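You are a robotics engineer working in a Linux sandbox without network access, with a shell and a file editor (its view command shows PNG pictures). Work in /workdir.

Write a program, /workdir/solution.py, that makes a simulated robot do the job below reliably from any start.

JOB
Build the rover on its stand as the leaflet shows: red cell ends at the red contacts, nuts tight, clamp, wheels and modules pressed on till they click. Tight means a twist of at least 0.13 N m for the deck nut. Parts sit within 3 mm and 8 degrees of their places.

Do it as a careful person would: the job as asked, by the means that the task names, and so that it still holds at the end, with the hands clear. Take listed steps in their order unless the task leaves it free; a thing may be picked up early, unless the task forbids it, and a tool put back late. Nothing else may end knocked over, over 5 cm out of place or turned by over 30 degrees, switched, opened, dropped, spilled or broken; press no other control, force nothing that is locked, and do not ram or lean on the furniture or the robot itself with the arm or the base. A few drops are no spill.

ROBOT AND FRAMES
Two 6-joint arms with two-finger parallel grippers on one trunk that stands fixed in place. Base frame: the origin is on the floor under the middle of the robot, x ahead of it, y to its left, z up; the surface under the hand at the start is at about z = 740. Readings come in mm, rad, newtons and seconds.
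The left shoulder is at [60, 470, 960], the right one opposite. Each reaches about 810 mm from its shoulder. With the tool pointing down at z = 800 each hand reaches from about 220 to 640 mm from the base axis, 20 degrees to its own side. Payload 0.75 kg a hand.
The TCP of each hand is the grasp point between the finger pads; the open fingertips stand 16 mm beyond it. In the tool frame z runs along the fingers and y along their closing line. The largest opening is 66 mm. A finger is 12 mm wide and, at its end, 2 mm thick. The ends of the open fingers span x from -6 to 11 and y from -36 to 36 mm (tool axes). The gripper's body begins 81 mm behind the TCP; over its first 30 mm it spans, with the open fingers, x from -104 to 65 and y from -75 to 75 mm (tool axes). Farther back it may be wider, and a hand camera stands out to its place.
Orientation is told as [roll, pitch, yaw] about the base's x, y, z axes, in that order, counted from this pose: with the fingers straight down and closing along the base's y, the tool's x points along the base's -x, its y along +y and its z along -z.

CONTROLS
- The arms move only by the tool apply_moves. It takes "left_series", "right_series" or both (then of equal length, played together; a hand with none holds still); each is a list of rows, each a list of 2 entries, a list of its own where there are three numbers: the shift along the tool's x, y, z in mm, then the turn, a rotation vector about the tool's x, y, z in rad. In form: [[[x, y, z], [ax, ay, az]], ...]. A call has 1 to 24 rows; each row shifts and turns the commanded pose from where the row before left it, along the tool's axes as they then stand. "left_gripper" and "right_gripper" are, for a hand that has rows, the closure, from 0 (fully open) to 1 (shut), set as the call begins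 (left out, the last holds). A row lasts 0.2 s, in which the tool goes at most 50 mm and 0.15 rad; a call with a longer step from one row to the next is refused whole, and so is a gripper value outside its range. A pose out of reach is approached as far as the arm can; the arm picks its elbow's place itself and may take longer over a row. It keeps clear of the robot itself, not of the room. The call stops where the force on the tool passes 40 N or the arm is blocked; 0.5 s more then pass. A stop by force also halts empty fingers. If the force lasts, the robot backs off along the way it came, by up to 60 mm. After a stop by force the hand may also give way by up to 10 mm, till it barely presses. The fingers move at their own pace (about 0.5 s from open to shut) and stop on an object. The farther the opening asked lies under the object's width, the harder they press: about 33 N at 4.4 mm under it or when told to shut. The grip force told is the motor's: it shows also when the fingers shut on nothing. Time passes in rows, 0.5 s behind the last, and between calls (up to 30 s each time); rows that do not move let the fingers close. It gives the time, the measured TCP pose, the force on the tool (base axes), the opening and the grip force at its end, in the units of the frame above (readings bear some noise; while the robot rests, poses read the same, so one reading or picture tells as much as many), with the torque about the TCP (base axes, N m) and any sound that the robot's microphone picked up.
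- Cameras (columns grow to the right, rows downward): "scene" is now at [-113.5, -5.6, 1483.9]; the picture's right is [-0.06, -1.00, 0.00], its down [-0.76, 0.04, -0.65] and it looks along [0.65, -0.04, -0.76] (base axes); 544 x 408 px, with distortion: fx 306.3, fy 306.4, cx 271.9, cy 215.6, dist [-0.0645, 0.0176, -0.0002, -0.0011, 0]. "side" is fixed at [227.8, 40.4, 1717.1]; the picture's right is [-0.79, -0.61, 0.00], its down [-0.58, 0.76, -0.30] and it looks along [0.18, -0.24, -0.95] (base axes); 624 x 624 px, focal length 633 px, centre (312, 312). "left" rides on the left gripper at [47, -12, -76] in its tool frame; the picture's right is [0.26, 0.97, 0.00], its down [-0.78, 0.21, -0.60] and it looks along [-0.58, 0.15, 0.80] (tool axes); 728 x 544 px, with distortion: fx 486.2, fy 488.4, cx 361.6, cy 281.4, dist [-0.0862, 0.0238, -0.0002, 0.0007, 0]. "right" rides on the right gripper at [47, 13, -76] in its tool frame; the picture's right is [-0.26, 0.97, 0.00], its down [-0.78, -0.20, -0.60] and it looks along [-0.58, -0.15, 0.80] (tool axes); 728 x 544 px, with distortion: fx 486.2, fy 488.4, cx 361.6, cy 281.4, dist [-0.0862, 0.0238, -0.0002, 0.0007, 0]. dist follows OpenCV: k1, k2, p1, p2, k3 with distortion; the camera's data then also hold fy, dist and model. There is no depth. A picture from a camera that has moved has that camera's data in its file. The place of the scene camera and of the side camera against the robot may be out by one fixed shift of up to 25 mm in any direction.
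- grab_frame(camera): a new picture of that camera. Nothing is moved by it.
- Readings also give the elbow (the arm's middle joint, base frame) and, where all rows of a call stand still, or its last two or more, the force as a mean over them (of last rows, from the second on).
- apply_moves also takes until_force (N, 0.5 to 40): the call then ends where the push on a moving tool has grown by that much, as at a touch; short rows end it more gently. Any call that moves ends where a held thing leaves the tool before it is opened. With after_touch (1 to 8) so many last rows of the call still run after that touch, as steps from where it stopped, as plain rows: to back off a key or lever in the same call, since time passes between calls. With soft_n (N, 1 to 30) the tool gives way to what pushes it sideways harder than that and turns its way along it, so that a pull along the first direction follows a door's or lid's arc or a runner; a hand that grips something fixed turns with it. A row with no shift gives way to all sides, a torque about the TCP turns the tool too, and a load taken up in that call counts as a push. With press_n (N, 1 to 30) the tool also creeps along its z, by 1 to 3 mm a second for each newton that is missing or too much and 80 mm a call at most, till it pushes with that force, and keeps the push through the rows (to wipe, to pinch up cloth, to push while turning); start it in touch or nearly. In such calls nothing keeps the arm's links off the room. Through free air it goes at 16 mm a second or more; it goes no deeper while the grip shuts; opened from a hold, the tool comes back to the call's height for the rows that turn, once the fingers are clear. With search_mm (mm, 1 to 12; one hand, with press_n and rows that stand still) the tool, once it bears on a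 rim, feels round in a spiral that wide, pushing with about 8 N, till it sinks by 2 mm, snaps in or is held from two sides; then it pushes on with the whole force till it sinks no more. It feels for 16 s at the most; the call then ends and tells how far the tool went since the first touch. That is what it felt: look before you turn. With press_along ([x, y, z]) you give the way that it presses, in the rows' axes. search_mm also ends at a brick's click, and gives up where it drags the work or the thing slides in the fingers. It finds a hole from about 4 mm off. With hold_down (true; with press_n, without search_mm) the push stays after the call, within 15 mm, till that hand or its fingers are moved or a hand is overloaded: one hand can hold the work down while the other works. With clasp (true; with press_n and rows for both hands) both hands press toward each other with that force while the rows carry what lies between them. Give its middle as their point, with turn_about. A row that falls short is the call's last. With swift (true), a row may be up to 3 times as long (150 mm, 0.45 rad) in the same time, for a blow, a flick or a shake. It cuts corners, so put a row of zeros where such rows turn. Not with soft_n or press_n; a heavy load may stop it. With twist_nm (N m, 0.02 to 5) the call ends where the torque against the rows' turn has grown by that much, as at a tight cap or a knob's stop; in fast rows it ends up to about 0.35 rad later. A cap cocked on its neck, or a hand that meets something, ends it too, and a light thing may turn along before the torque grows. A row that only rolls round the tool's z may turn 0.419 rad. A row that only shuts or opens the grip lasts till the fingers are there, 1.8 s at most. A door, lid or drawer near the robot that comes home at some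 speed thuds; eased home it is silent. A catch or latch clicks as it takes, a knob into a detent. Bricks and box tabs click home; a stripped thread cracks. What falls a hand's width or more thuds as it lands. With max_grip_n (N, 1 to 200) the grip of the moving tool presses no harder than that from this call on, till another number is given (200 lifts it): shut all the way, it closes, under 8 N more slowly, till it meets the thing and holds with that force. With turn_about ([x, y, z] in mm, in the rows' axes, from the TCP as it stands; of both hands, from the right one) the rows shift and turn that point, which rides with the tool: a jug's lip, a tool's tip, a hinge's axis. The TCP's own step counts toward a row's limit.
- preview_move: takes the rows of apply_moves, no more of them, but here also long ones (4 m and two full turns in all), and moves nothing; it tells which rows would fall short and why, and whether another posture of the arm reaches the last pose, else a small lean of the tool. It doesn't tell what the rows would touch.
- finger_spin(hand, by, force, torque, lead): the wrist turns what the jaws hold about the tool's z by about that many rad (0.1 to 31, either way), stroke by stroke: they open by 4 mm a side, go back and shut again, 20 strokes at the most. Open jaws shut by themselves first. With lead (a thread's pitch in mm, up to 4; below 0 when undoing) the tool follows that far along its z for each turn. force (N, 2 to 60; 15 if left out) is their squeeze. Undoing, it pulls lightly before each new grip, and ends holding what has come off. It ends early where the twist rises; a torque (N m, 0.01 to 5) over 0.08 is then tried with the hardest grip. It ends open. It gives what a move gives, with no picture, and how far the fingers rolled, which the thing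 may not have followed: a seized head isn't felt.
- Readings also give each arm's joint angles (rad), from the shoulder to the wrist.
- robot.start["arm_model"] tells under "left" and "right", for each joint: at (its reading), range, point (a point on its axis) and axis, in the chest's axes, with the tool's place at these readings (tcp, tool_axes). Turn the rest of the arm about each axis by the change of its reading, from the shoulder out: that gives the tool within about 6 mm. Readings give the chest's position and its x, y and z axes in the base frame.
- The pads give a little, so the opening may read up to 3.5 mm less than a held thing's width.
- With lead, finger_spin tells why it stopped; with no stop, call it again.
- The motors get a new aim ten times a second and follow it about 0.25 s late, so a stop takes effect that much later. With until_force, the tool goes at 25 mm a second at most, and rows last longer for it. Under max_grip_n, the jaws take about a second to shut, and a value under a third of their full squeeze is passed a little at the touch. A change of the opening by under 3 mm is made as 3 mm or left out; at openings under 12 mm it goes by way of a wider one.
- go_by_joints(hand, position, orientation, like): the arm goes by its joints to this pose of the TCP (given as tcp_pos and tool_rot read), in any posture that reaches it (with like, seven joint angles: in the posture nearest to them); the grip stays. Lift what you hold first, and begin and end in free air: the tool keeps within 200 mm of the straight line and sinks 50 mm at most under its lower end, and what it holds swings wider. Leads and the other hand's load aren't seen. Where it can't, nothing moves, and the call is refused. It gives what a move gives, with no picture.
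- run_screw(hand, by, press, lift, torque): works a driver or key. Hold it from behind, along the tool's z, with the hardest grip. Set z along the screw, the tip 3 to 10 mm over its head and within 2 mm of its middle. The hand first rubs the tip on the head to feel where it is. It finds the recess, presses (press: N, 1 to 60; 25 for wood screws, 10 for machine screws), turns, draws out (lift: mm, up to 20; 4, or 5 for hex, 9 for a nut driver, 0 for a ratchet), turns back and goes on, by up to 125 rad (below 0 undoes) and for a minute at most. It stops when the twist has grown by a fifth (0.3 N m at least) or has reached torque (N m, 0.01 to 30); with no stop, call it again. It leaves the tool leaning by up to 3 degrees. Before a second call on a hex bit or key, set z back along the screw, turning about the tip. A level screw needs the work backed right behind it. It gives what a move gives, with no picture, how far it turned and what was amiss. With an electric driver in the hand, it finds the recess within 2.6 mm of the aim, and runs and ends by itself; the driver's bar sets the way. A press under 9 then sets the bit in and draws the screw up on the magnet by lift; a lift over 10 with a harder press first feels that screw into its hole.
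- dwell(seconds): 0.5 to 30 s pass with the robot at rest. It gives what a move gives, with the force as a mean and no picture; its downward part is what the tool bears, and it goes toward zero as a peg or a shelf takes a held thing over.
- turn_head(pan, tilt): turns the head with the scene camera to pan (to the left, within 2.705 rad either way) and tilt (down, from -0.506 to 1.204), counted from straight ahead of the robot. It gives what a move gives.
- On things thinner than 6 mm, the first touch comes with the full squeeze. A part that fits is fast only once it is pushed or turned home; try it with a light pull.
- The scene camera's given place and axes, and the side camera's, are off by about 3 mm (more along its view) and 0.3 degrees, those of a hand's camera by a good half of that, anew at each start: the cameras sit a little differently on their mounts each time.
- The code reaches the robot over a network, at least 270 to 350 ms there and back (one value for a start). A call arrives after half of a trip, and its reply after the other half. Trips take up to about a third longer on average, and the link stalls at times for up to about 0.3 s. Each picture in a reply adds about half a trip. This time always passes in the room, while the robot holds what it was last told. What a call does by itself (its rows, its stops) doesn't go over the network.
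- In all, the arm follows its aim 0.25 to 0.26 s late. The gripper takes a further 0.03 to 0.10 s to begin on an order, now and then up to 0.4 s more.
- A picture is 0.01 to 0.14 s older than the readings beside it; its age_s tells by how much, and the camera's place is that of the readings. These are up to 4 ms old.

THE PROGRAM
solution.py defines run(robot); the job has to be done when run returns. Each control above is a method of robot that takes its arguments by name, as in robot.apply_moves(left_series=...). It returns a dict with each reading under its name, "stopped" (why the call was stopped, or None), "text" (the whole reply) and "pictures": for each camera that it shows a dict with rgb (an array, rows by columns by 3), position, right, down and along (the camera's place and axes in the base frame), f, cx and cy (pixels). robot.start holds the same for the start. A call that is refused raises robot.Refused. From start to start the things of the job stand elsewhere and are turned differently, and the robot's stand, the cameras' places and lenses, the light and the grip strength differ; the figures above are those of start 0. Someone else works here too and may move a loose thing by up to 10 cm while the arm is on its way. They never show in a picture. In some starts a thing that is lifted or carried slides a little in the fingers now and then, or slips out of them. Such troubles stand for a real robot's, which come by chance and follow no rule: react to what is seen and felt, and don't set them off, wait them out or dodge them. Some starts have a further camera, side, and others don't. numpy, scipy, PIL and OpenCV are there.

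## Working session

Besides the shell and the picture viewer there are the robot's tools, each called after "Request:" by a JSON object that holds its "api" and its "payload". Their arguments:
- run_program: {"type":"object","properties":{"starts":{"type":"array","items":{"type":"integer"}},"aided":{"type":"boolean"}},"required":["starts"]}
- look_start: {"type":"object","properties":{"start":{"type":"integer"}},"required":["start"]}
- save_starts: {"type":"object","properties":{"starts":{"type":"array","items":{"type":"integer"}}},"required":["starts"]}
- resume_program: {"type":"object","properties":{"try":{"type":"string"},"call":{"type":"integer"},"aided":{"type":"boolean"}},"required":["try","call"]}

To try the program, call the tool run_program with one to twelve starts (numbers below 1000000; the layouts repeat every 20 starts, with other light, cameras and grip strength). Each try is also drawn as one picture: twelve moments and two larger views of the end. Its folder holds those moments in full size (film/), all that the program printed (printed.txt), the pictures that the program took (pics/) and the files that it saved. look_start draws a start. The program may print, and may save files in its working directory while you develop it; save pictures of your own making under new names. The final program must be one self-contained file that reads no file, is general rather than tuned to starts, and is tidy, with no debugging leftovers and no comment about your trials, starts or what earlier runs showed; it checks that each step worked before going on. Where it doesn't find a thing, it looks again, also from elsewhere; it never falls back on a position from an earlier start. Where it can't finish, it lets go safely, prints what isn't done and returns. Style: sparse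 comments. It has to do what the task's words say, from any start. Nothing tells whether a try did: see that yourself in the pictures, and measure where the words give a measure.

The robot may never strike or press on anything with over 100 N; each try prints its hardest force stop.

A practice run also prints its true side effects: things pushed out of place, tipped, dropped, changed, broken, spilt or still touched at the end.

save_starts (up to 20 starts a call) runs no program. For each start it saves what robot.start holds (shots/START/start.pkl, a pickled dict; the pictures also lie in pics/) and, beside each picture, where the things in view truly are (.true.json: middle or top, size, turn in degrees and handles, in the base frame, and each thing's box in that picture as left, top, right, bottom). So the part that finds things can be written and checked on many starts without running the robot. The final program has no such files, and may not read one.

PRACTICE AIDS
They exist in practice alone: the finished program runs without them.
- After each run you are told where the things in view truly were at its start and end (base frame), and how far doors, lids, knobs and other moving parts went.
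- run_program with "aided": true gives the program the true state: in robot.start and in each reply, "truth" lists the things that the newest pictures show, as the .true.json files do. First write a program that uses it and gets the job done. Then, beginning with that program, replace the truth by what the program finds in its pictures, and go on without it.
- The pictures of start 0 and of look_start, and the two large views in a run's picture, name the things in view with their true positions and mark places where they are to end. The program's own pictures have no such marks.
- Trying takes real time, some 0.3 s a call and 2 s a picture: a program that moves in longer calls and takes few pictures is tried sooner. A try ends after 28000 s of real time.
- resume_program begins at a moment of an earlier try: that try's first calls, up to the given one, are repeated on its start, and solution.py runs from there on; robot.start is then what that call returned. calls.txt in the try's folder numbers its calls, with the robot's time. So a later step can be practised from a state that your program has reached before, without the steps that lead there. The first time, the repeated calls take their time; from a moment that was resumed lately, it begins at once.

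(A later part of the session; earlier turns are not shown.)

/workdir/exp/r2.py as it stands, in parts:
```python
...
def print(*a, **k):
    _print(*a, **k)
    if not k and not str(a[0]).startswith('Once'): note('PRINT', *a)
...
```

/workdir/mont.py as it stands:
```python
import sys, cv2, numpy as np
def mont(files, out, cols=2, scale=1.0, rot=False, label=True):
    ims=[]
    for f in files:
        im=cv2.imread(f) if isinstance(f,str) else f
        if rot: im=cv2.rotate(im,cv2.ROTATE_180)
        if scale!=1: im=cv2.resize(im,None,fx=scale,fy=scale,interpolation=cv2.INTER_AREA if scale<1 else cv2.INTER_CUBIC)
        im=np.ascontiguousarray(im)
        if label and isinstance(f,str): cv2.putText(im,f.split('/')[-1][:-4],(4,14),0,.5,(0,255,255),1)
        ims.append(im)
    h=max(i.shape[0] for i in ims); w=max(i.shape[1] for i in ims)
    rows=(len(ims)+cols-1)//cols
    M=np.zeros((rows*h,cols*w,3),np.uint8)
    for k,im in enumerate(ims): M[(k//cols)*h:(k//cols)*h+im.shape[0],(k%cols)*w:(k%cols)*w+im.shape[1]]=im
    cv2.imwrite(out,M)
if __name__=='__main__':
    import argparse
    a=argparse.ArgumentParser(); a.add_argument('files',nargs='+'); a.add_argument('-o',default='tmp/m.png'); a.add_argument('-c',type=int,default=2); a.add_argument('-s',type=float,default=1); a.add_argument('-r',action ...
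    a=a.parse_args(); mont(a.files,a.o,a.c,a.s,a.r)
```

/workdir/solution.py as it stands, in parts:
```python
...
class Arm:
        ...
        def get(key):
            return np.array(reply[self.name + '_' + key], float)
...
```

View /workdir/tmp/m.png

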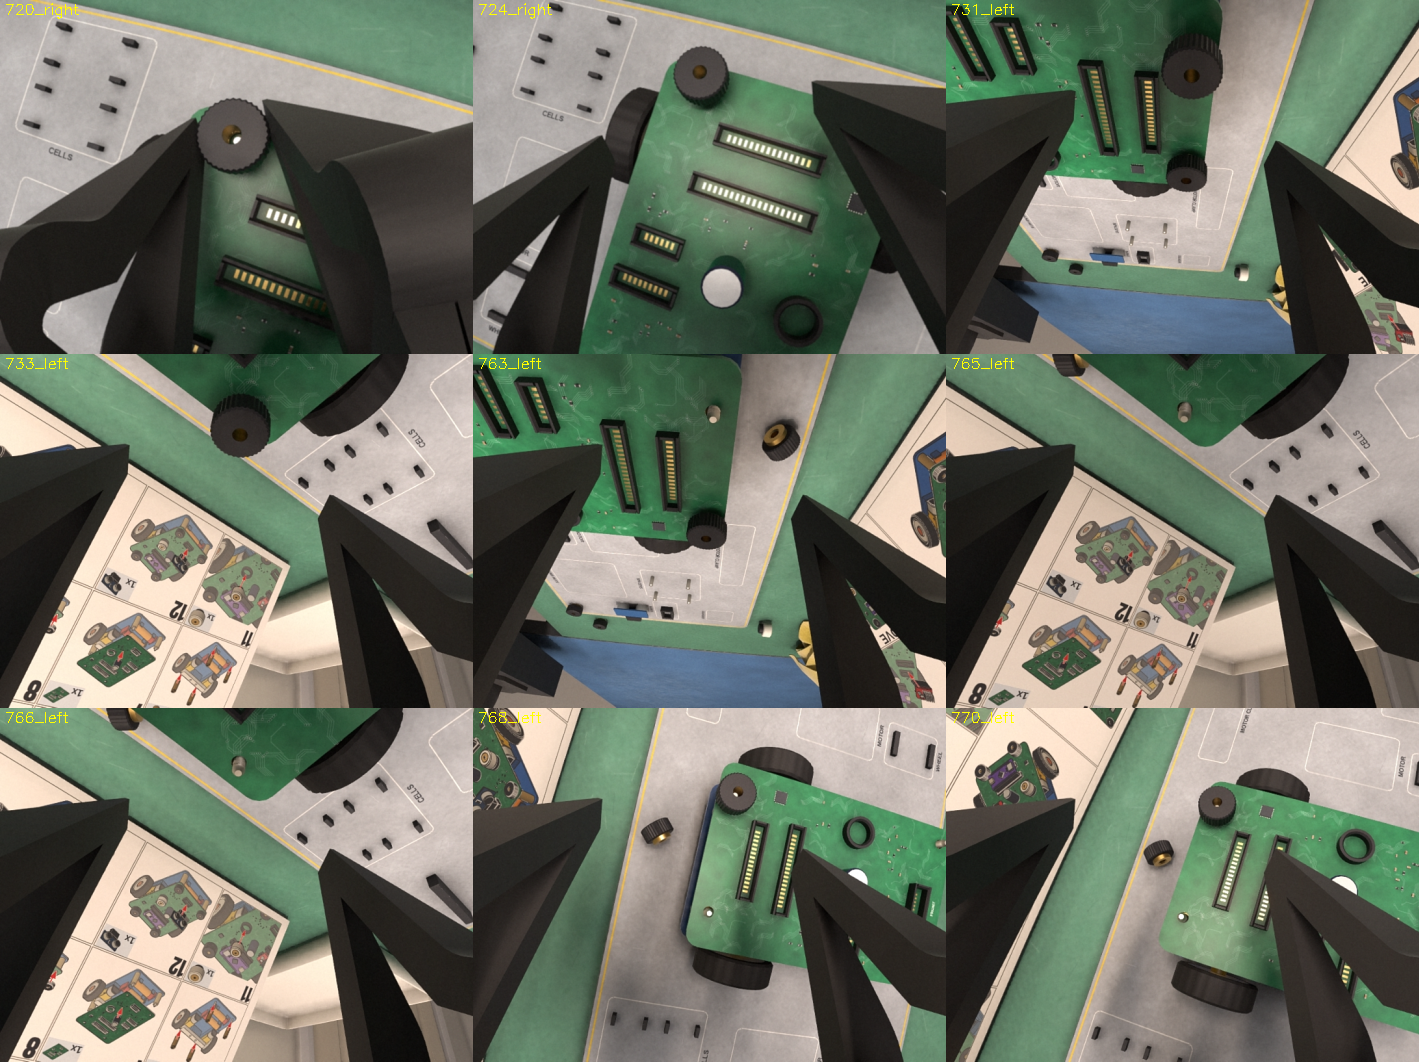

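```bash
cd /workdir && cat tmp/nuts.py; python3 tmp/nuts.py 037 | head -60; grep -n -B30 -A12 "TROUBLE" runs/037_start514/out.txt | sed -n 1,400p | grep -n -E "stroke|strayed|TROUBLE|pressed|gauge" | head -40
```

```text
import re,glob,sys
for d in sorted(glob.glob('/workdir/runs/%s*'%sys.argv[1])):
    if len(sys.argv)>2 and d.split('start')[1] not in sys.argv[2:]: continue
    print('==',d.split('/')[-1]); line=''; n=0
    for l in open(d+'/out.txt'):
        w=l.split()
        if len(w)<2: continue
        nums=lambda s:[float(x) for x in re.findall(r'-?\d+\.\d*',s)]
        if w[1]=='stroke' and w[2]=='plan':
            if line: print(line)
            n+=1
            line='%s %s n%s tilt%.1f|'%(w[0],w[3][0],w[4],__import__('math').acos(min(1,-nums(l)[-1])))
        elif w[1]=='gauge': v=nums(l); line+=' G%.2f(%.1f %.1f %.1f)'%tuple(v[:4])
        elif w[1]=='stroke':
            v=nums(l); line+=' %s%d'%('' if w[3]=='8' else 'f',round(v[3]*100))+('!' if sum(x*x for x in v[:3])>9 else '')
        elif line and (w[1]=='TROUBLE' or w[1]=='DONE' or w[1]=='>>'):
            line+=' '+' '.join(w[1:5])[:22]; print(line[:230]); line=''
        if n>7: break
== 037_start500
580 r n52 tilt0.0| G0.46(0.2 -0.1 0.3) 5 1 5 -2 7 5 4! f4 f3 f4 f5 f6 f7 f3 f12 f12! f23 f32 f30 f19 G0.43(1.1 -0.1 0.3) DONE nut
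740 r n23 tilt0.3| G0.52(0.0 0.0 0.2) -2 -3 -2 -1 -1 0 4! -3 0 -1 -1 6 -2 -2 3 -2 f7 f13 f28 f23 f17 f27 f25 f28 G0.50(0.0 0.2 0.4) DONE nut
911 r n53 tilt0.0| G0.46(0.1 0.0 0.2) 1 4 4 8 5 0 3 f13 f22 f19 f21 f26 f25 f18! f18 G0.43(0.1 -0.1 0.5) DONE nut
1065 r n52 tilt0.0| G0.53(0.1 -0.3 0.3) 2 8 2 1 5 4 7! f6 f22 f26! f31 f25 f25! f17! f22! G0.52(0.0 -0.1 0.5) DONE nut
== 037_start503
533 l n21 tilt0.4| G0.50(0.4 -0.0 0.4) -2 0 2 -2 -4 -5 -4! -4 -3 -6 -3 2 -4! 1! -2 1 -5 f-5 f3 f6 f22 f21! f19 f19 f16 G0.51(0.1 -1.5 0.5) DONE nut
692 l n52 tilt0.0| G0.55(-0.2 -0.1 0.2) 0 2 1 5 4 2 4 f16 f6 f20 f24 f25 f25 f24 f24 G0.51(0.1 -0.0 0.4) DONE nut
870 l n52 tilt0.0| G0.48(0.4 -0.0 0.3) 1 1 5! 0 2 2 4 f16 f20 f26 f18 f12 f13 f15 f14 f17 G0.44(-0.4 0.1 0.5) DONE nut
1018 l n52 tilt0.0| G0.53(0.1 0.0 0.3) 2 4 1 6 8 5 1 f17 f21 f27 f21 f19 f24 f24 f21 G0.51(-0.1 -0.1 0.4) DONE nut
== 037_start505
583 r n20 tilt0.4| G0.51(0.4 0.2 0.1) -2 -2 -2 -6 -2 -3 0 2 0 2 -5 -2 -1 4 1 -2 -2 0 f1 f0 f12 f19 f21 f21 f25! f18 G0.50(0.5 1.1 0.3) DONE nut
742 r n16 tilt0.7| G0.47(-0.1 -0.4 0.3) 1 1 10 -5 3 -4 -4 -5 -4 -8 0 5 2 2 -4 3 -8 7 -2 -2 -1 2 -7 f-7 f-4 f3 f15 f14 f17 f15 f18 G0.47(0.1 0.2 0.3) DONE nut
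915 r n52 tilt0.0| G0.45(-0.1 0.2 0.4) 4 5 1 5 -1 2 8 f15 f19 f25 f22 f24 f26 f22 f28 G0.43(-0.1 0.1 0.4) DONE nut
1079 l n52 tilt0.0| G0.54(0.2 0.1 0.4) 3 -1 6 3 1 0 1 f12 f27 f25 f29 f25 f26 f22 f26 G0.50(-0.1 0.0 0.4) DONE nut
== 037_start506
649 r n16 tilt0.4| G0.51(0.0 -0.2 0.2) 2 -3 -6 0 -3 0 -3 -3 -1 0 -3 0 1 -4 -2 -2 2 -3 -5 -7 -4 1 -4 f-7 f-7 f1 f-4 f3 f5 f18 f17 f23 f25 G0.50(0.7 0.0 0.5) DONE nut
811 r n15 tilt0.7| G0.47(-0.0 -0.3 0.2) -3 -4 -7 -8 -10 -10 -9 -10 -9 -3 -4 -5 -6 -7 -5 -6 -7 -5 -4 -4 -2 0 -11 -4 f-3 f-1 f12 f17 f17 f11 f16 f16 G0.47(0.1 0.1 0.5) DONE nut
999 r n52 tilt0.0| G0.48(-0.0 0.1 0.3) 0 0 0 1 2 3 9 f11 f19 f22 f24 f26 f28 f20 f28 G0.41(0.1 -0.1 0.6) DONE nut
1149 r n52 tilt0.0| G0.56(0.1 0.1 0.4) 2 4 1 4 5 2 1 f13 f24 f31 f27 f25 f24 f24 f25 G0.50(0.0 -0.1 0.4) DONE nut
== 037_start508
550 r n52 tilt0.0| G0.48(-0.2 0.1 0.1) 6 2 5 3 2 5 5 f19 f29 f31 f34 f31 f29 f25 f25 G0.44(0.2 0.0 0.3) DONE nut
687 r n23 tilt0.3| G0.50(0.2 0.3 0.0) 0 -1 -1 -2 1 0 0 -2 -2 -3 1 -5 -4 2 3 -2 f3 f24 f24 f17 f21 f16 f15 f16 G0.51(0.1 -0.1 0.2) DONE nut
865 r n52 tilt0.0| G0.46(0.0 0.1 0.2) 6 -1 3 8 7 10 4 f16 f22 f29 f24 f23 f22 f23 f16 G0.43(0.1 -0.1 0.5) DONE nut
998 r n52 tilt0.0| G0.56(0.1 0.1 0.2) 2 6 4 2 3 6 3 f8 f26 f29 f25 f22 f24 f22 f15 G0.52(0.0 -0.1 0.5) DONE nut
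== 037_start510
676 r n12 tilt0.4| G0.53(-0.0 -0.0 0.2) -2 2 0 -3 -3 0 -3 -6 1 0 -1 -5 -4 0 0 0 -2 -7 -2 -7 -3 -2 -1 -1 -2 -6 -5 -7 -4 -3 -1 f-4 f-1 f-1 f4 f26 f18 f26 f22 G0.51(0.9 -0.0 0.3) DONE nut
891 l n18 tilt0.6| G0.49(0.3 0.3 0.3) -4 -1 -2 -6 -3 -6 -5 -4 -5 0 -5 -6 0 -1 -3 -4 -6 -1 1 -6 f-10 f5 f24 f23 f15 f11 f14 f12 G0.50(-0.3 0.1 0.6) DONE nut
1055 r n52 tilt0.0| G0.50(0.2 -0.2 0.2) 1 3 5 5 6 0 7! f17 f26 f27! f27 f25! f25! f21! f23! G0.46(0.1 0.1 0.5) DONE nut
1216 l n52 tilt0.0| G0.55(0.3 0.3 0.3) 0 6 0 0 1 2 4 f12 f26 f21 f24 f26 f26 f27 f28 G0.49(0.0 -0.1 0.5) DONE nut
== 037_start513
769 r n19 tilt0.4| G0.50(0.2 0.0 0.2) 1 1 -2 0 -3 1 -3 -4 0 2 -3 -6 -4 1 2 0 0 -2 -1 f-4 f3 f15 f19 f18 f14 f15 f17 G0.46(1.2 0.8 0.6) DONE nut
927 r n15 tilt0.7| G0.50(0.0 -0.1 0.3) -6 -7 -10 -8 -8 -4 -1 -8 -4 -6 -8 -7 -10 -5 -5 -7 -7 -6 -3! -6 -1 -5 -6 -8 f-7 f9 f8 f15 f16 f22 f21 f5 G0.52(0.0 0.0 0.6) DONE nut
1116 r n52 tilt0.0| G0.49(-0.0 0.3 0.4) -3 2 1 1 5 6 4 f12 f21 f24 f23 f21 f27 f22 f21 G0.46(-0.1 -0.0 0.6) DONE nut
1269 l n52 tilt0.0| G0.56(0.3 -0.0 0.3) 3 1 0 1 2 6 7 f18 f16 f23 f18 f19 f15 f21 f22 G0.51(-0.0 -0.1 0.5) DONE nut
== 037_start514
586 l n17 tilt0.6| G0.49(-0.1 0.3 0.3) -4 -5 -2 -1 -3 1 -1 -1 -5 2 -7 -4 -1 -5 1 -2 2 0 -7 -9 -3 f-3 f-4 f2 f15 f10! TROUBLE the fingers ca
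708 l n17 tilt0.6| G0.48(-0.8 0.7 0.0) f10 f14 f14 f12 f18 f14 f15 f10 G0.48(-0.5 -0.7 0.2) DONE nut
780 l n21 tilt0.3| G0.48(-0.1 -0.5 0.2) 4 0 -1 -3 0 -4 3 -5 0 3 -3 6 0 4 3 -4 -5 f-6 f-1 f3 f18 f22! f18 f15 f13 G0.47(-0.2 -0.1 0.5) DONE nut
940 l n52 tilt0.0| G0.52(0.1 0.0 0.4) 2 4 2 1 3 6 11 f23 f10 f13 f19 f18 f17 f18 f15 G0.48(-0.1 0.1 0.6) DONE nut
1084 l n53 tilt0.0| G0.54(-0.1 -0.0 0.3) 0 7 -2 3 3 3 -1 f3 f14 f15 f14 f23 f21 f21 f16 f23 G0.51(-0.1 -0.0 0.4) DONE nut
== 037_start518
788 r n18 tilt0.5| G0.49(1.1 0.2 0.3) 0 1 -7 0 -4 -4 0 3 4 -2 3 -2 0 -3 4 -4 -5 5 -3 0 f0 f-3 f-8 f2 f8 f12 f16 f15! f18! f18 G0.50(0.2 -0.2 0.5) DONE nut
944 l n18 tilt0.6| G0.53(0.2 -0.2 0.3) -3 1! 1 -4 -1 -3 -12 -4 -5 -12 -8 -1 -10 -11 -3 -4 -5 -4! -6 -4 f-10 f10 f19 f2 f16 f10 f9 f15 G0.52(-0.1 0.3 0.3) DONE nut
1118 r n52 tilt0.0| G0.48(0.1 -0.0 0.4) 4 2 4 1 1 2 10! f17 f11 f15 f14 f16 f14 f11 f15 f22 f22 f20 G0.45(0.1 0.1 0.4) DONE nut
1283 l n52 tilt0.0| G0.56(0.8 0.5 0.1) 3 4 4 4 6! 6 6! f15 f27 f28 f24 f19 f24 f24 f19 G0.52(0.0 -0.0 0.4) DONE nut
== 037_start521
532 r n52 tilt0.0| G0.49(0.1 -0.1 0.1) 2 5 5 1 5 5 8 f14! f18 f21 f23 f26 f21 f19 f22 G0.43(1.0 1.0 0.4) DONE nut
681 r n19 tilt0.5| G0.51(-0.0 -0.1 0.2) -1 5 0 -1 -3 -7 1 3 0 -4 -3 0 2 0 -1 -1 -2 0 6 f9 f14 f22 f15 f16 f20 f16 f18 G0.50(-0.0 0.1 0.5) DONE nut
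829 r n53 tilt0.0| G0.47(-0.4 0.2 0.1) 0 5 3 4 2 4 6 f13 f21 f25 f28 f27 f25 f24 f21 G0.48(0.1 -0.1 0.4) DONE nut
980 l n52 tilt0.0| G0.52(-0.1 0.1 0.1) 3 3 3 2 4 2 7! f17 f26 f13 f14 f14 f13 f17 f14 f17 f18 f18 f20 G0.43(-0.1 -0.1 0.1) DONE nut
== 037_start523
508 l n21 tilt0.4| G0.50(0.8 -0.1 0.3) -3 0 -3 -3 -2 0 -3 0! -1 -5 -2 -2 3 -2 -2 -4 0! f3 f5 f14! f20 f18 f24 f20 f16 G0.49(-0.4 -0.6 0.4) DONE nut
663 l n52 tilt0.0| G0.54(-0.2 0.1 0.2) 3 4 4 8 3 -1! 5 f13! f17 f21 f21 f21 f21 f21 f22 G0.51(0.1 -0.1 0.3) DONE nut
816 l n52 tilt0.0| G0.53(0.2 -0.2 0.4) 3 5 0 7 3 2 5 f12 f21 f24 f24 f22 f26 f22 f29 G0.45(-0.0 0.1 0.5) DONE nut
959 l n52 tilt0.0| G0.55(0.3 0.1 0.4) 7 2 1 6 1 3 8 f15 f13 f25 f24 f20 f18 f25 f21 G0.50(-0.1 -0.0 0.3) DONE nut
== 037_start530
747 r n17 tilt0.6| G0.52(-0.0 0.3 0.2) -2! -4 -5 -4 -2 -5 -6 -7 -3 -5 -8 -3 -6 -3 -3 -6 -4 -4 -4 -5 -5! f-2 f-5 f13 f2 f6 f16 f13 f18 G0.52(1.1 0.7 0.4) DONE nut
887 l n18 tilt0.6| G0.50(0.2 -0.3 0.2) 2 -8 -4 0 -5 -3 -1 -2 4 -4 -1 -2 1 -4 -2 -8 -1 -5 -3 -11 f-3 f0 f14 f2 f3 f8 f6 f12 f16 f10 f18 G0.50(-0.4 -0.2 0.5) DONE nut
1035 r n53 tilt0.0| G0.50(-0.3 0.3 0.5) -1 0! 3 5 2 1! 7 f3! f0 f3 f0 f0 f8 f10 f14 f17 f28! f24 f24 G0.53(0.1 -0.1 0.5) DONE nut
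1:500-621   pressed [0.97 0.25 0.44] -0.004530699137177077 [ 3.  -4.1  1.6]
2:501-622   pressed [1.14 0.13 0.31] 0.00019267009437440828 [ 3.5 -5.6  2.7]
3:502-623   pressed [1.1  0.07 0.79] -0.0020309707331282595 [ 5.2 -5.6  1.1]
4:503-624   pressed [ 1.21 -0.15  0.63] -0.0005176493750808203 [ 3.4 -4.1  3.2]
5:504-625   pressed [ 1.18 -0.11  0.49] 0.00516639908104184 [ 1.2 -0.7  1.3]
6:505-626 stroke 16 8 [1.02 0.51 0.76] twist -0.053 w 21.2 [-4.2  1.9  1. ]
7:506-630 stroke 16 8 [ 1.04  1.68 -1.93] twist -0.017 w 21.2 [-6.2  4.3 -0.4]
8:507-636 stroke 16 8 [ 0.89 -0.7   0.45] twist -0.009 w 21.4 [-3.9  0.7  0.6]
9:508-639 stroke 16 8 [1.73 0.   0.52] twist -0.027 w 21.1 [-4.5  2.9 -1. ]
10:509-645 stroke 16 8 [1.88 1.03 1.5 ] twist 0.012 w 21.1 [-4.1  3.2  1.6]
11:510-647 stroke 16 8 [ 1.56  2.05 -1.44] twist -0.006 w 21.1 [-3.6  1.9  0.8]
12:511-651 stroke 16 8 [0.84 0.03 0.16] twist -0.013 w 21.4 [-5.4  2.5 -0.2]
13:512-654 stroke 16 8 [ 1.07 -0.01 -0.78] twist -0.049 w 21.1 [-3.9  3.4 -0.5]
14:513-658 stroke 16 8 [ 1.15  0.23 -0.58] twist 0.021 w 21.3 [ 0.6 -0.2  0.6]
15:514-660 stroke 16 8 [ 1.58 -0.13 -0.06] twist -0.069 w 21.3 [-5.7  3.4  0.8]
16:515-662 stroke 16 8 [1.66 0.38 0.37] twist -0.042 w 21.1 [-5.   2.7 -1. ]
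17:516-667 stroke 16 8 [ 1.58  0.43 -0.84] twist -0.008 w 21.6 [-3.6  1.4  1.1]
18:517-671 stroke 16 8 [ 0.8   0.05 -0.81] twist -0.052 w 21.2 [-5.   3.4 -0.4]
19:518-673 stroke 16 8 [ 1.11 -0.26  1.19] twist 0.008 w 21.1 [-4.3  1.9 -0.2]
20:519-679 stroke 16 8 [ 1.02 -1.36  1.75] twist -0.018 w 21.4 [-1.9  0.1 -0.2]
21:520-681 stroke 16 8 [1.73 0.15 0.58] twist 0.017 w 21.1 [-5.6  3.7  0.5]
22:521-683 stroke 16 8 [1.07 0.44 0.93] twist 0.003 w 21.4 [-4.1  2.3  0.5]
23:522-685 stroke 16 8 [ 1.59 -0.51 -0.33] twist -0.068 w 21.1 [-4.2  2.5  0.4]
24:523-687 stroke 16 8 [ 1.   -0.82 -1.04] twist -0.091 w 21.1 [-4.7  2.9  0.8]
25:524-689 stroke 15 8 [ 1.69  0.25 -0.28] twist -0.033 w 21.4 [-3.1  2.3 -0.5]
26:525-691 stroke 4 25 [ 0.8   0.14 -0.15] twist -0.033 w 20.9 [ 2.8 -4.8 -0.3]
27:526-693 stroke 4 25 [ 0.46  0.3  -0.08] twist -0.043 w 21.1 [ 2.  -2.1  1.5]
28:527-697 stroke 4 25 [ 1.18 -0.15 -0.85] twist 0.024 w 20.9 [-0.6 -1.1  0.4]
29:528-699 stroke 4 25 [ 1.16 -0.3   0.63] twist 0.149 w 20.5 [ 2.5 -3.8 -0.5]
30:529-705 stroke 4 25 [ 4.58 -1.69  6.6 ] twist 0.100 w 20.4 [ 3.8 -5.5  1.7]
31:530:706 TROUBLE the fingers came off the nut 
32:531-708 stroke plan left 17 [ 0.56  0.06 -0.83]
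35:534-714 gauge 218 0.48 [-0.84  0.68  0.03]
36:535-720 stroke 4 25 [ 1.5  -0.21 -0.96] twist 0.098 w 21.1 [ 5.3 -6.2 -1.4]
37:536-725 stroke 4 25 [0.2  0.06 0.99] twist 0.138 w 21.1 [ 3.7 -5.9  0.4]
38:537-730 stroke 4 25 [ 0.75 -0.13  0.19] twist 0.136 w 21.1 [ 4.5 -6.2 -2.4]
39:538-734 stroke 4 25 [ 0.84 -0.13  0.46] twist 0.120 w 21.1 [ 4.8 -7.3 -2.7]
40:539-736 stroke 4 25 [ 0.3   0.16 -0.32] twist 0.175 w 21.1 [ 5.5 -6.1 -3. ]
41:540-738 stroke 4 25 [ 1.03 -0.18  0.16] twist 0.142 w 21.1 [ 5.6 -7.3 -3.5]
42:541-740 stroke 4 25 [ 0.22 -0.14  0.06] twist 0.147 w 21.1 [ 5.7 -7.2 -2.2]
```

```bash
cd /workdir && cat > exp/probe.py <<'E'
def run(robot):
    t = robot.start
    print({k: t[k] for k in ('t', 'left_tcp_pos', 'left_force', 'left_gripper_width', 'left_grasp_force', 'stopped')})
    r = robot.grab_frame(camera='left')
    for th in r.get('truth') or []:
        if 'nut' in str(th.get('name', '')): print(th)
E
cp exp/probe.py solution.py; rm -rf runs/02[6-9]_*/pics runs/03[0-5]_*/pics; df -h . | tail -1
```

```text
/dev/vda        252G   42G   40G  51% /
```

Request:
{"api": "resume_program", "payload": {"try": "038_start611", "call": 687, "aided": true}}

```text
start 611: the program ran to its end; ended at 1265 s after 1 calls; force stops 0; side effects: rover nut2 is still touched; picture: runs/039_start611/film.png
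truly, at the start (base frame, mm): gear motor middle [396.0, 159.0, 759.0], turned 167.0 degrees; rover cell middle [476.0, 160.0, 757.0], turned 8.0 degrees; gear motor middle [396.0, -139.0, 759.0], turned 13.0 degrees; rover cell middle [516.0, 160.0, 757.0], turned -172.0 degrees; deck spacer middle [499.0, -204.0, 765.0], turned -108.0 degrees; deck spacer middle [461.0, -400.0, 757.0], turned 30.0 degrees; deck spacer middle [516.0, -265.0, 765.0], turned -38.0 degrees; deck spacer middle [434.0, -254.0, 765.0], turned -9.0 degrees; rover deck middle [433.0, 285.0, 772.0], turned -90.0 degrees; rover wheel middle [322.0, 152.0, 774.0], turned 69.0 degrees; rover wheel middle [322.0, -132.0, 774.0], turned 113.0 degrees; motor clamp middle [494.0, -131.0, 753.0], turned 127.0 degrees; deck nut middle [362.0, -200.0, 754.0], turned -90.0 degrees; deck nut middle [313.0, -379.0, 746.0], turned 177.0 degrees; deck nut middle [280.0, -203.0, 754.0], turned 119.0 degrees; deck nut middle [295.0, -310.0, 754.0], turned -5.0 degrees
truly, at the end (base frame, mm): gear motor middle [440.0, 60.0, 783.0], turned 90.0 degrees; rover cell middle [391.0, 11.0, 781.0], turned 156.0 degrees; gear motor middle [440.0, -39.0, 783.0], turned 89.0 degrees; rover cell middle [355.0, 10.0, 781.0], turned -1.0 degrees; deck spacer middle [484.0, -24.0, 789.0], turned 176.0 degrees; deck spacer middle [340.0, 54.0, 789.0], turned 63.0 degrees; deck spacer middle [339.0, -33.0, 789.0], turned -9.0 degrees; deck spacer middle [485.0, 44.0, 789.0], turned 8.0 degrees; rover deck middle [411.0, 10.0, 818.0], turned -90.0 degrees; rover wheel middle [456.0, 76.0, 783.0], turned 118.0 degrees; rover wheel middle [455.0, -55.0, 783.0], turned 76.0 degrees; motor clamp middle [456.0, 10.0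, 799.0], turned -90.0 degrees; deck nut middle [485.0, -24.0, 815.0], turned -38.0 degrees; deck nut middle [313.0, -379.0, 746.0], turned 177.0 degrees; deck nut middle [485.0, 44.0, 821.0], turned -21.0 degrees; deck nut middle [295.0, -310.0, 754.0], turned -5.0 degrees
{'t': 1264.4, 'left_tcp_pos': [483.9, 41.0, 829.6], 'left_force': [4.8, -6.4, -1.7], 'left_gripper_width': 21.4, 'left_grasp_force': 7.7, 'stopped': None}
{'name': 'deck nut', 'centre': [485.0, -24.0, 815.0], 'size': [22.0, 22.0, 13.0], 'yaw': -38.0, 'tilt': 0, 'foot_top_z': [808.0, 821.0]}
{'name': 'deck nut', 'centre': [313.0, -379.0, 746.0], 'size': [22.0, 22.0, 13.0], 'yaw': 177.0, 'tilt': 0, 'foot_top_z': [740.0, 753.0]}
{'name': 'deck nut', 'centre': [485.0, 44.0, 821.0], 'size': [22.0, 22.0, 13.0], 'yaw': -21.0, 'tilt': 1, 'foot_top_z': [814.0, 828.0]}
{'name': 'deck nut', 'centre': [295.0, -310.0, 754.0], 'size': [22.0, 22.0, 13.0], 'yaw': -5.0, 'tilt': 0, 'foot_top_z': [748.0, 761.0]}
```

```bash
cd /workdir; ls runs/039_start611/pics | tail -3; f=$(ls runs/039_start611/pics/*left.png | sort -V | tail -1); cp $f tmp/p687.png
```

```text
747_left.json
747_left.png
```

Request:
{"api": "resume_program", "payload": {"try": "038_start611", "call": 691, "aided": true}}

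```text
start 611: the program ran to its end; ended at 1272 s after 1 calls; force stops 0; side effects: rover nut2 is still touched; picture: runs/040_start611/film.png
truly, at the start (base frame, mm): gear motor middle [396.0, 159.0, 759.0], turned 167.0 degrees; rover cell middle [476.0, 160.0, 757.0], turned 8.0 degrees; gear motor middle [396.0, -139.0, 759.0], turned 13.0 degrees; rover cell middle [516.0, 160.0, 757.0], turned -172.0 degrees; deck spacer middle [499.0, -204.0, 765.0], turned -108.0 degrees; deck spacer middle [461.0, -400.0, 757.0], turned 30.0 degrees; deck spacer middle [516.0, -265.0, 765.0], turned -38.0 degrees; deck spacer middle [434.0, -254.0, 765.0], turned -9.0 degrees; rover deck middle [433.0, 285.0, 772.0], turned -90.0 degrees; rover wheel middle [322.0, 152.0, 774.0], turned 69.0 degrees; rover wheel middle [322.0, -132.0, 774.0], turned 113.0 degrees; motor clamp middle [494.0, -131.0, 753.0], turned 127.0 degrees; deck nut middle [362.0, -200.0, 754.0], turned -90.0 degrees; deck nut middle [313.0, -379.0, 746.0], turned 177.0 degrees; deck nut middle [280.0, -203.0, 754.0], turned 119.0 degrees; deck nut middle [295.0, -310.0, 754.0], turned -5.0 degrees
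truly, at the end (base frame, mm): gear motor middle [440.0, 60.0, 783.0], turned 90.0 degrees; deck spacer middle [485.0, 44.0, 789.0], turned 8.0 degrees; rover deck middle [411.0, 10.0, 818.0], turned -90.0 degrees; rover wheel middle [456.0, 76.0, 783.0], turned 118.0 degrees; rover wheel middle [455.0, -55.0, 783.0], turned 76.0 degrees; motor clamp middle [456.0, 10.0, 799.0], turned -90.0 degrees; deck nut middle [485.0, -24.0, 815.0], turned -38.0 degrees; deck nut middle [313.0, -379.0, 746.0], turned 177.0 degrees; deck nut middle [488.0, 41.0, 829.0], turned -117.0 degrees; deck nut middle [295.0, -310.0, 754.0], turned -5.0 degrees; controller module middle [294.0, 267.0, 756.0], turned 28.0 degrees; driver module middle [304.0, 194.0, 759.0], turned 91.0 degrees; rover sounder middle [570.0, -329.0, 751.0], turned 86.0 degrees; range finder middle [382.0, -299.0, 754.0], turned -180.0 degrees; rover chassis middle [412.0, 10.0, 786.0], turned -90.0 degrees; rover assembly jig middle [410.0, 10.0, 758.0], turned -90.0 degrees
{'t': 1271.4, 'left_tcp_pos': [485.4, 38.6, 837.2], 'left_force': [-6.8, 4.9, -0.1], 'left_gripper_width': 21.4, 'left_grasp_force': 7.7, 'stopped': None}
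{'name': 'deck nut', 'centre': [485.0, -24.0, 815.0], 'size': [22.0, 22.0, 13.0], 'yaw': -38.0, 'tilt': 0, 'foot_top_z': [808.0, 821.0]}
{'name': 'deck nut', 'centre': [313.0, -379.0, 746.0], 'size': [22.0, 22.0, 13.0], 'yaw': 177.0, 'tilt': 0, 'foot_top_z': [740.0, 753.0]}
{'name': 'deck nut', 'centre': [488.0, 41.0, 829.0], 'size': [22.0, 22.0, 13.0], 'yaw': -117.0, 'tilt': 1, 'foot_top_z': [822.0, 836.0]}
{'name': 'deck nut', 'centre': [295.0, -310.0, 754.0], 'size': [22.0, 22.0, 13.0], 'yaw': -5.0, 'tilt': 0, 'foot_top_z': [748.0, 761.0]}
```

```bash
cd /workdir && cat > exp/probe.py <<'E'
def run(robot):
    t = robot.start
    print(t['text'][:1500])
    r = robot.grab_frame(camera='left')
    for th in r.get('truth') or []:
        if 'nut' in str(th.get('name', '')) and th['centre'][1] > 0: print(th)
E
cp exp/probe.py solution.py
```

```text
(no output)
```

Request:
{"api": "resume_program", "payload": {"try": "038_start611", "call": 688, "aided": true}}

```text
start 611: the program ran to its end; ended at 1269 s after 1 calls; force stops 0; side effects: rover nut2 is still touched; picture: runs/041_start611/film.png
truly, at the start (base frame, mm): gear motor middle [396.0, 159.0, 759.0], turned 167.0 degrees; rover cell middle [476.0, 160.0, 757.0], turned 8.0 degrees; gear motor middle [396.0, -139.0, 759.0], turned 13.0 degrees; rover cell middle [516.0, 160.0, 757.0], turned -172.0 degrees; deck spacer middle [499.0, -204.0, 765.0], turned -108.0 degrees; deck spacer middle [461.0, -400.0, 757.0], turned 30.0 degrees; deck spacer middle [516.0, -265.0, 765.0], turned -38.0 degrees; deck spacer middle [434.0, -254.0, 765.0], turned -9.0 degrees; rover deck middle [433.0, 285.0, 772.0], turned -90.0 degrees; rover wheel middle [322.0, 152.0, 774.0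], turned 69.0 degrees; rover wheel middle [322.0, -132.0, 774.0], turned 113.0 degrees; motor clamp middle [494.0, -131.0, 753.0], turned 127.0 degrees; deck nut middle [362.0, -200.0, 754.0], turned -90.0 degrees; deck nut middle [313.0, -379.0, 746.0], turned 177.0 degrees; deck nut middle [280.0, -203.0, 754.0], turned 119.0 degrees; deck nut middle [295.0, -310.0, 754.0], turned -5.0 degrees
truly, at the end (base frame, mm): gear motor middle [440.0, 60.0, 783.0], turned 90.0 degrees; deck spacer middle [485.0, 44.0, 789.0], turned 8.0 degrees; rover deck middle [411.0, 10.0, 818.0], turned -90.0 degrees; rover wheel middle [456.0, 76.0, 783.0], turned 118.0 degrees; rover wheel middle [455.0, -55.0, 783.0], turned 76.0 degrees; motor clamp middle [456.0, 10.0, 799.0], turned -90.0 degrees; deck nut middle [485.0, -24.0, 815.0], turned -38.0 degrees; deck nut middle [313.0, -379.0, 746.0], turned 177.0 degrees; deck nut middle [487.0, 41.0, 828.0], turned -117.0 degrees; deck nut middle [295.0, -310.0, 754.0], turned -5.0 degrees; controller module middle [294.0, 267.0, 756.0], turned 28.0 degrees; driver module middle [304.0, 194.0, 759.0], turned 91.0 degrees; rover sounder middle [570.0, -329.0, 751.0], turned 86.0 degrees; range finder middle [382.0, -299.0, 754.0], turned -180.0 degrees; rover chassis middle [412.0, 10.0, 786.0], turned -90.0 degrees; rover assembly jig middle [410.0, 10.0, 758.0], turned -90.0 degrees
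t: 1268.2
left_tcp_pos: [484.5, 38.5, 836.2]
left_tool_rot: [0.022, -0.304, -2.003]
left_force: [-4.5, 3.0, 0.2]
left_moment: [0.0, -0.03, 0.0]
left_gripper_width: 21.4
left_grasp_force: 7.7
left_joint angles: [0.7, 1.009, 0.0, 0.705, 0.293, 1.332, -1.356]
left_elbow: [278.1, 285.9, 1069.9]
right_tcp_pos: [269.7, -440.4, 1029.2]
right_tool_rot: [0.004, 0.009, -0.003]
right_force: [0.3, -0.6, -0.3]
right_moment: [0.0, -0.01, 0.0]
right_gripper_width: 65.8
right_grasp_force: 0.0
right_joint angles: [0.136, -0.48, 0.0, 2.133, 0.005, 1.497, 0.14]
right_elbow: [-25.0, -482.1, 1254.1]
left joints allow a turn about the tool's z of: [1.571, -4.363]
chest position: [0.1, 0.1, 960.0]
chest axes: [[1.0, 0.0, 0.0], [0.0, 1.0, 0.0], [0.0, 0.0, 1.0]]
head pan, tilt: [-0.002, 0.951]
{'name': 'deck nut', 'centre': [487.0, 41.0, 828.0], 'size': [22.0, 22.0, 13.0], 'yaw': -117.0, 'tilt': 1, 'foot_top_z': [821.0, 835.0]}
```

```bash
cd /workdir && cp final_v1.py solution.py; cat show.py | head -40; cat py; cat lib.py | head -30
```

```text
"""show.py RUN call... [-z zoom] [-r radius] [-n (no overlay too)] [-a at kind]"""
from lib import *
import argparse
KINDS={k.name:k for k in KIT}
def logs(run):
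    d=sorted(glob.glob('/workdir/runs/%s*'%run))[0]; out={}
    with open(d+'/views.log','rb') as f:
        while True:
            try: r=pickle.load(f)
            except EOFError: break
            out[r['call']]=r
    pics=sorted(p for p in glob.glob(d+'/pics/*.png') if not os.path.basename(p).startswith('000') and ('left' in p or 'right' in p))
    pics.sort(key=lambda p:int(os.path.basename(p).split('_')[0]))
    skip=max(range(len(pics)-len(out)+1),key=lambda k:(sum(r['hand'] in os.path.basename(p) for r,p in zip(out.values(),pics[k:])),k))
    for r,p in zip(out.values(),pics[skip:]): r['pic']=p
    return out
def view_of(r):
    j=json.load(open(r['pic'][:-4]+'.json')); j['rgb']=cv2.imread(r['pic'])[...,::-1]
    v=View(j); v.T=r['T']; v.raw=j['rgb']
    for hull, side in itertools.product(FINGER_HULLS, BOTH):
        P = (np.array(hull) + [0, r['width'] / 2, 0]) * [1, side, 1]
        P = (P[:, None, None] + (P[:, None] - P[:, None, None]) * np.linspace(0, 1, 8)[:, None]).reshape(-1, 3)
        o = cv2.convexHull(np.clip(v.pixel(apply(inv(r['mount']), P)), -9000, 9000).astype(np.int32))
        cv2.fillConvexPoly(v.free, o, 0); cv2.polylines(v.free, [o], True, 0, 14)
    return v
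def bodies_of(r): return [(KINDS[n].shape,T) for n,T,_ in r['parts']]
def state(run,tag):
    import lib
    g=lib.__dict__
    if '_U' not in g:
        keep=g['note']; exec(open('/workdir/exp/dev.py').read(),g); g['note']=lambda *a:print(*a) if g.get('LOUD') else None
    u=g['_U'](open(sorted(glob.glob('/workdir/runs/%s*'%run))[0]+'/state_%s.pkl'%tag,'rb')); u.robot=None
    g.setdefault('Worker',g['Builder']); w,S,n=u.load(); w.chassis.kind=BODY; w.finder.table=getattr(w,'_table',ORIGIN); w.seats=S
    return w,S,n
if __name__=='__main__':
    a=argparse.ArgumentParser(); a.add_argument('run'); a.add_argument('calls',type=int,nargs='+'); a.add_argument('-z',type=float,default=1); a.add_argument('-r',type=int,default=0)
    a.add_argument('-n',action='store_true'); a.add_argument('-p',action='store_true'); a.add_argument('-c',type=int,default=2); a.add_argument('-g',type=float,default=1); a.add_argument('-a',type=float,nargs=3); a=a.parse_args()
    L=logs(a.run); ims=[]
    for c in a.calls:
        r=L[c]; v=view_of(r); B=[(MAT,ORIGIN),(CHASSIS,r.get('chassis',ORIGIN))]+([(KINDS[r['load'][0]].shape,r['load'][1])] if r['load'] else [])
#!/bin/sh
rm -f /workdir/tmp/m.png
cd /workdir; PYTHONPATH=$PYTHONPATH:/workdir exec python3 "$@"
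import os
os.environ['OPENBLAS_NUM_THREADS']='1'
import glob,pickle,time,json,sys
for _f in sorted(glob.glob('/workdir/src/*.py')): exec(compile(open(_f).read(),_f,'exec'))
DEBUG=os.environ.get('DBG','').split(',')
note=lambda *a:None
from mont import mont
np.set_printoptions(precision=2,suppress=True,linewidth=200)
def draw(view,bodies,others=(),scale=1,img=None,crop=None,cols=((0,255,255),(255,0,255),(0,255,0),(255,255,0)),gain=1):
    im=np.clip((view.rgb if img is None else img)[...,::-1]*gain,0,255).astype('u1')
    im=cv2.resize(im,None,fx=scale,fy=scale,interpolation=cv2.INTER_CUBIC)
    for i,(s,T) in enumerate(bodies):
        e=Edges(view,s,T,[b for j,b in enumerate(bodies) if j!=i]+list(others),3,most=5000,pitch=5./scale)
        for u in (e.uv+.5)*scale-.5: cv2.circle(im,(int(u[0]*16),int(u[1]*16)),9,cols[i%len(cols)],-1,cv2.LINE_AA,4)
    if crop is not None:
        c=(view.project(crop[0])*scale).astype(int); r=crop[1]
        im=cv2.getRectSubPix(im,(2*r,2*r),(float(c[0]),float(c[1])))
    return im

def wrap(a, period=2 * PI): return (a + period / 2) % period - period / 2
```

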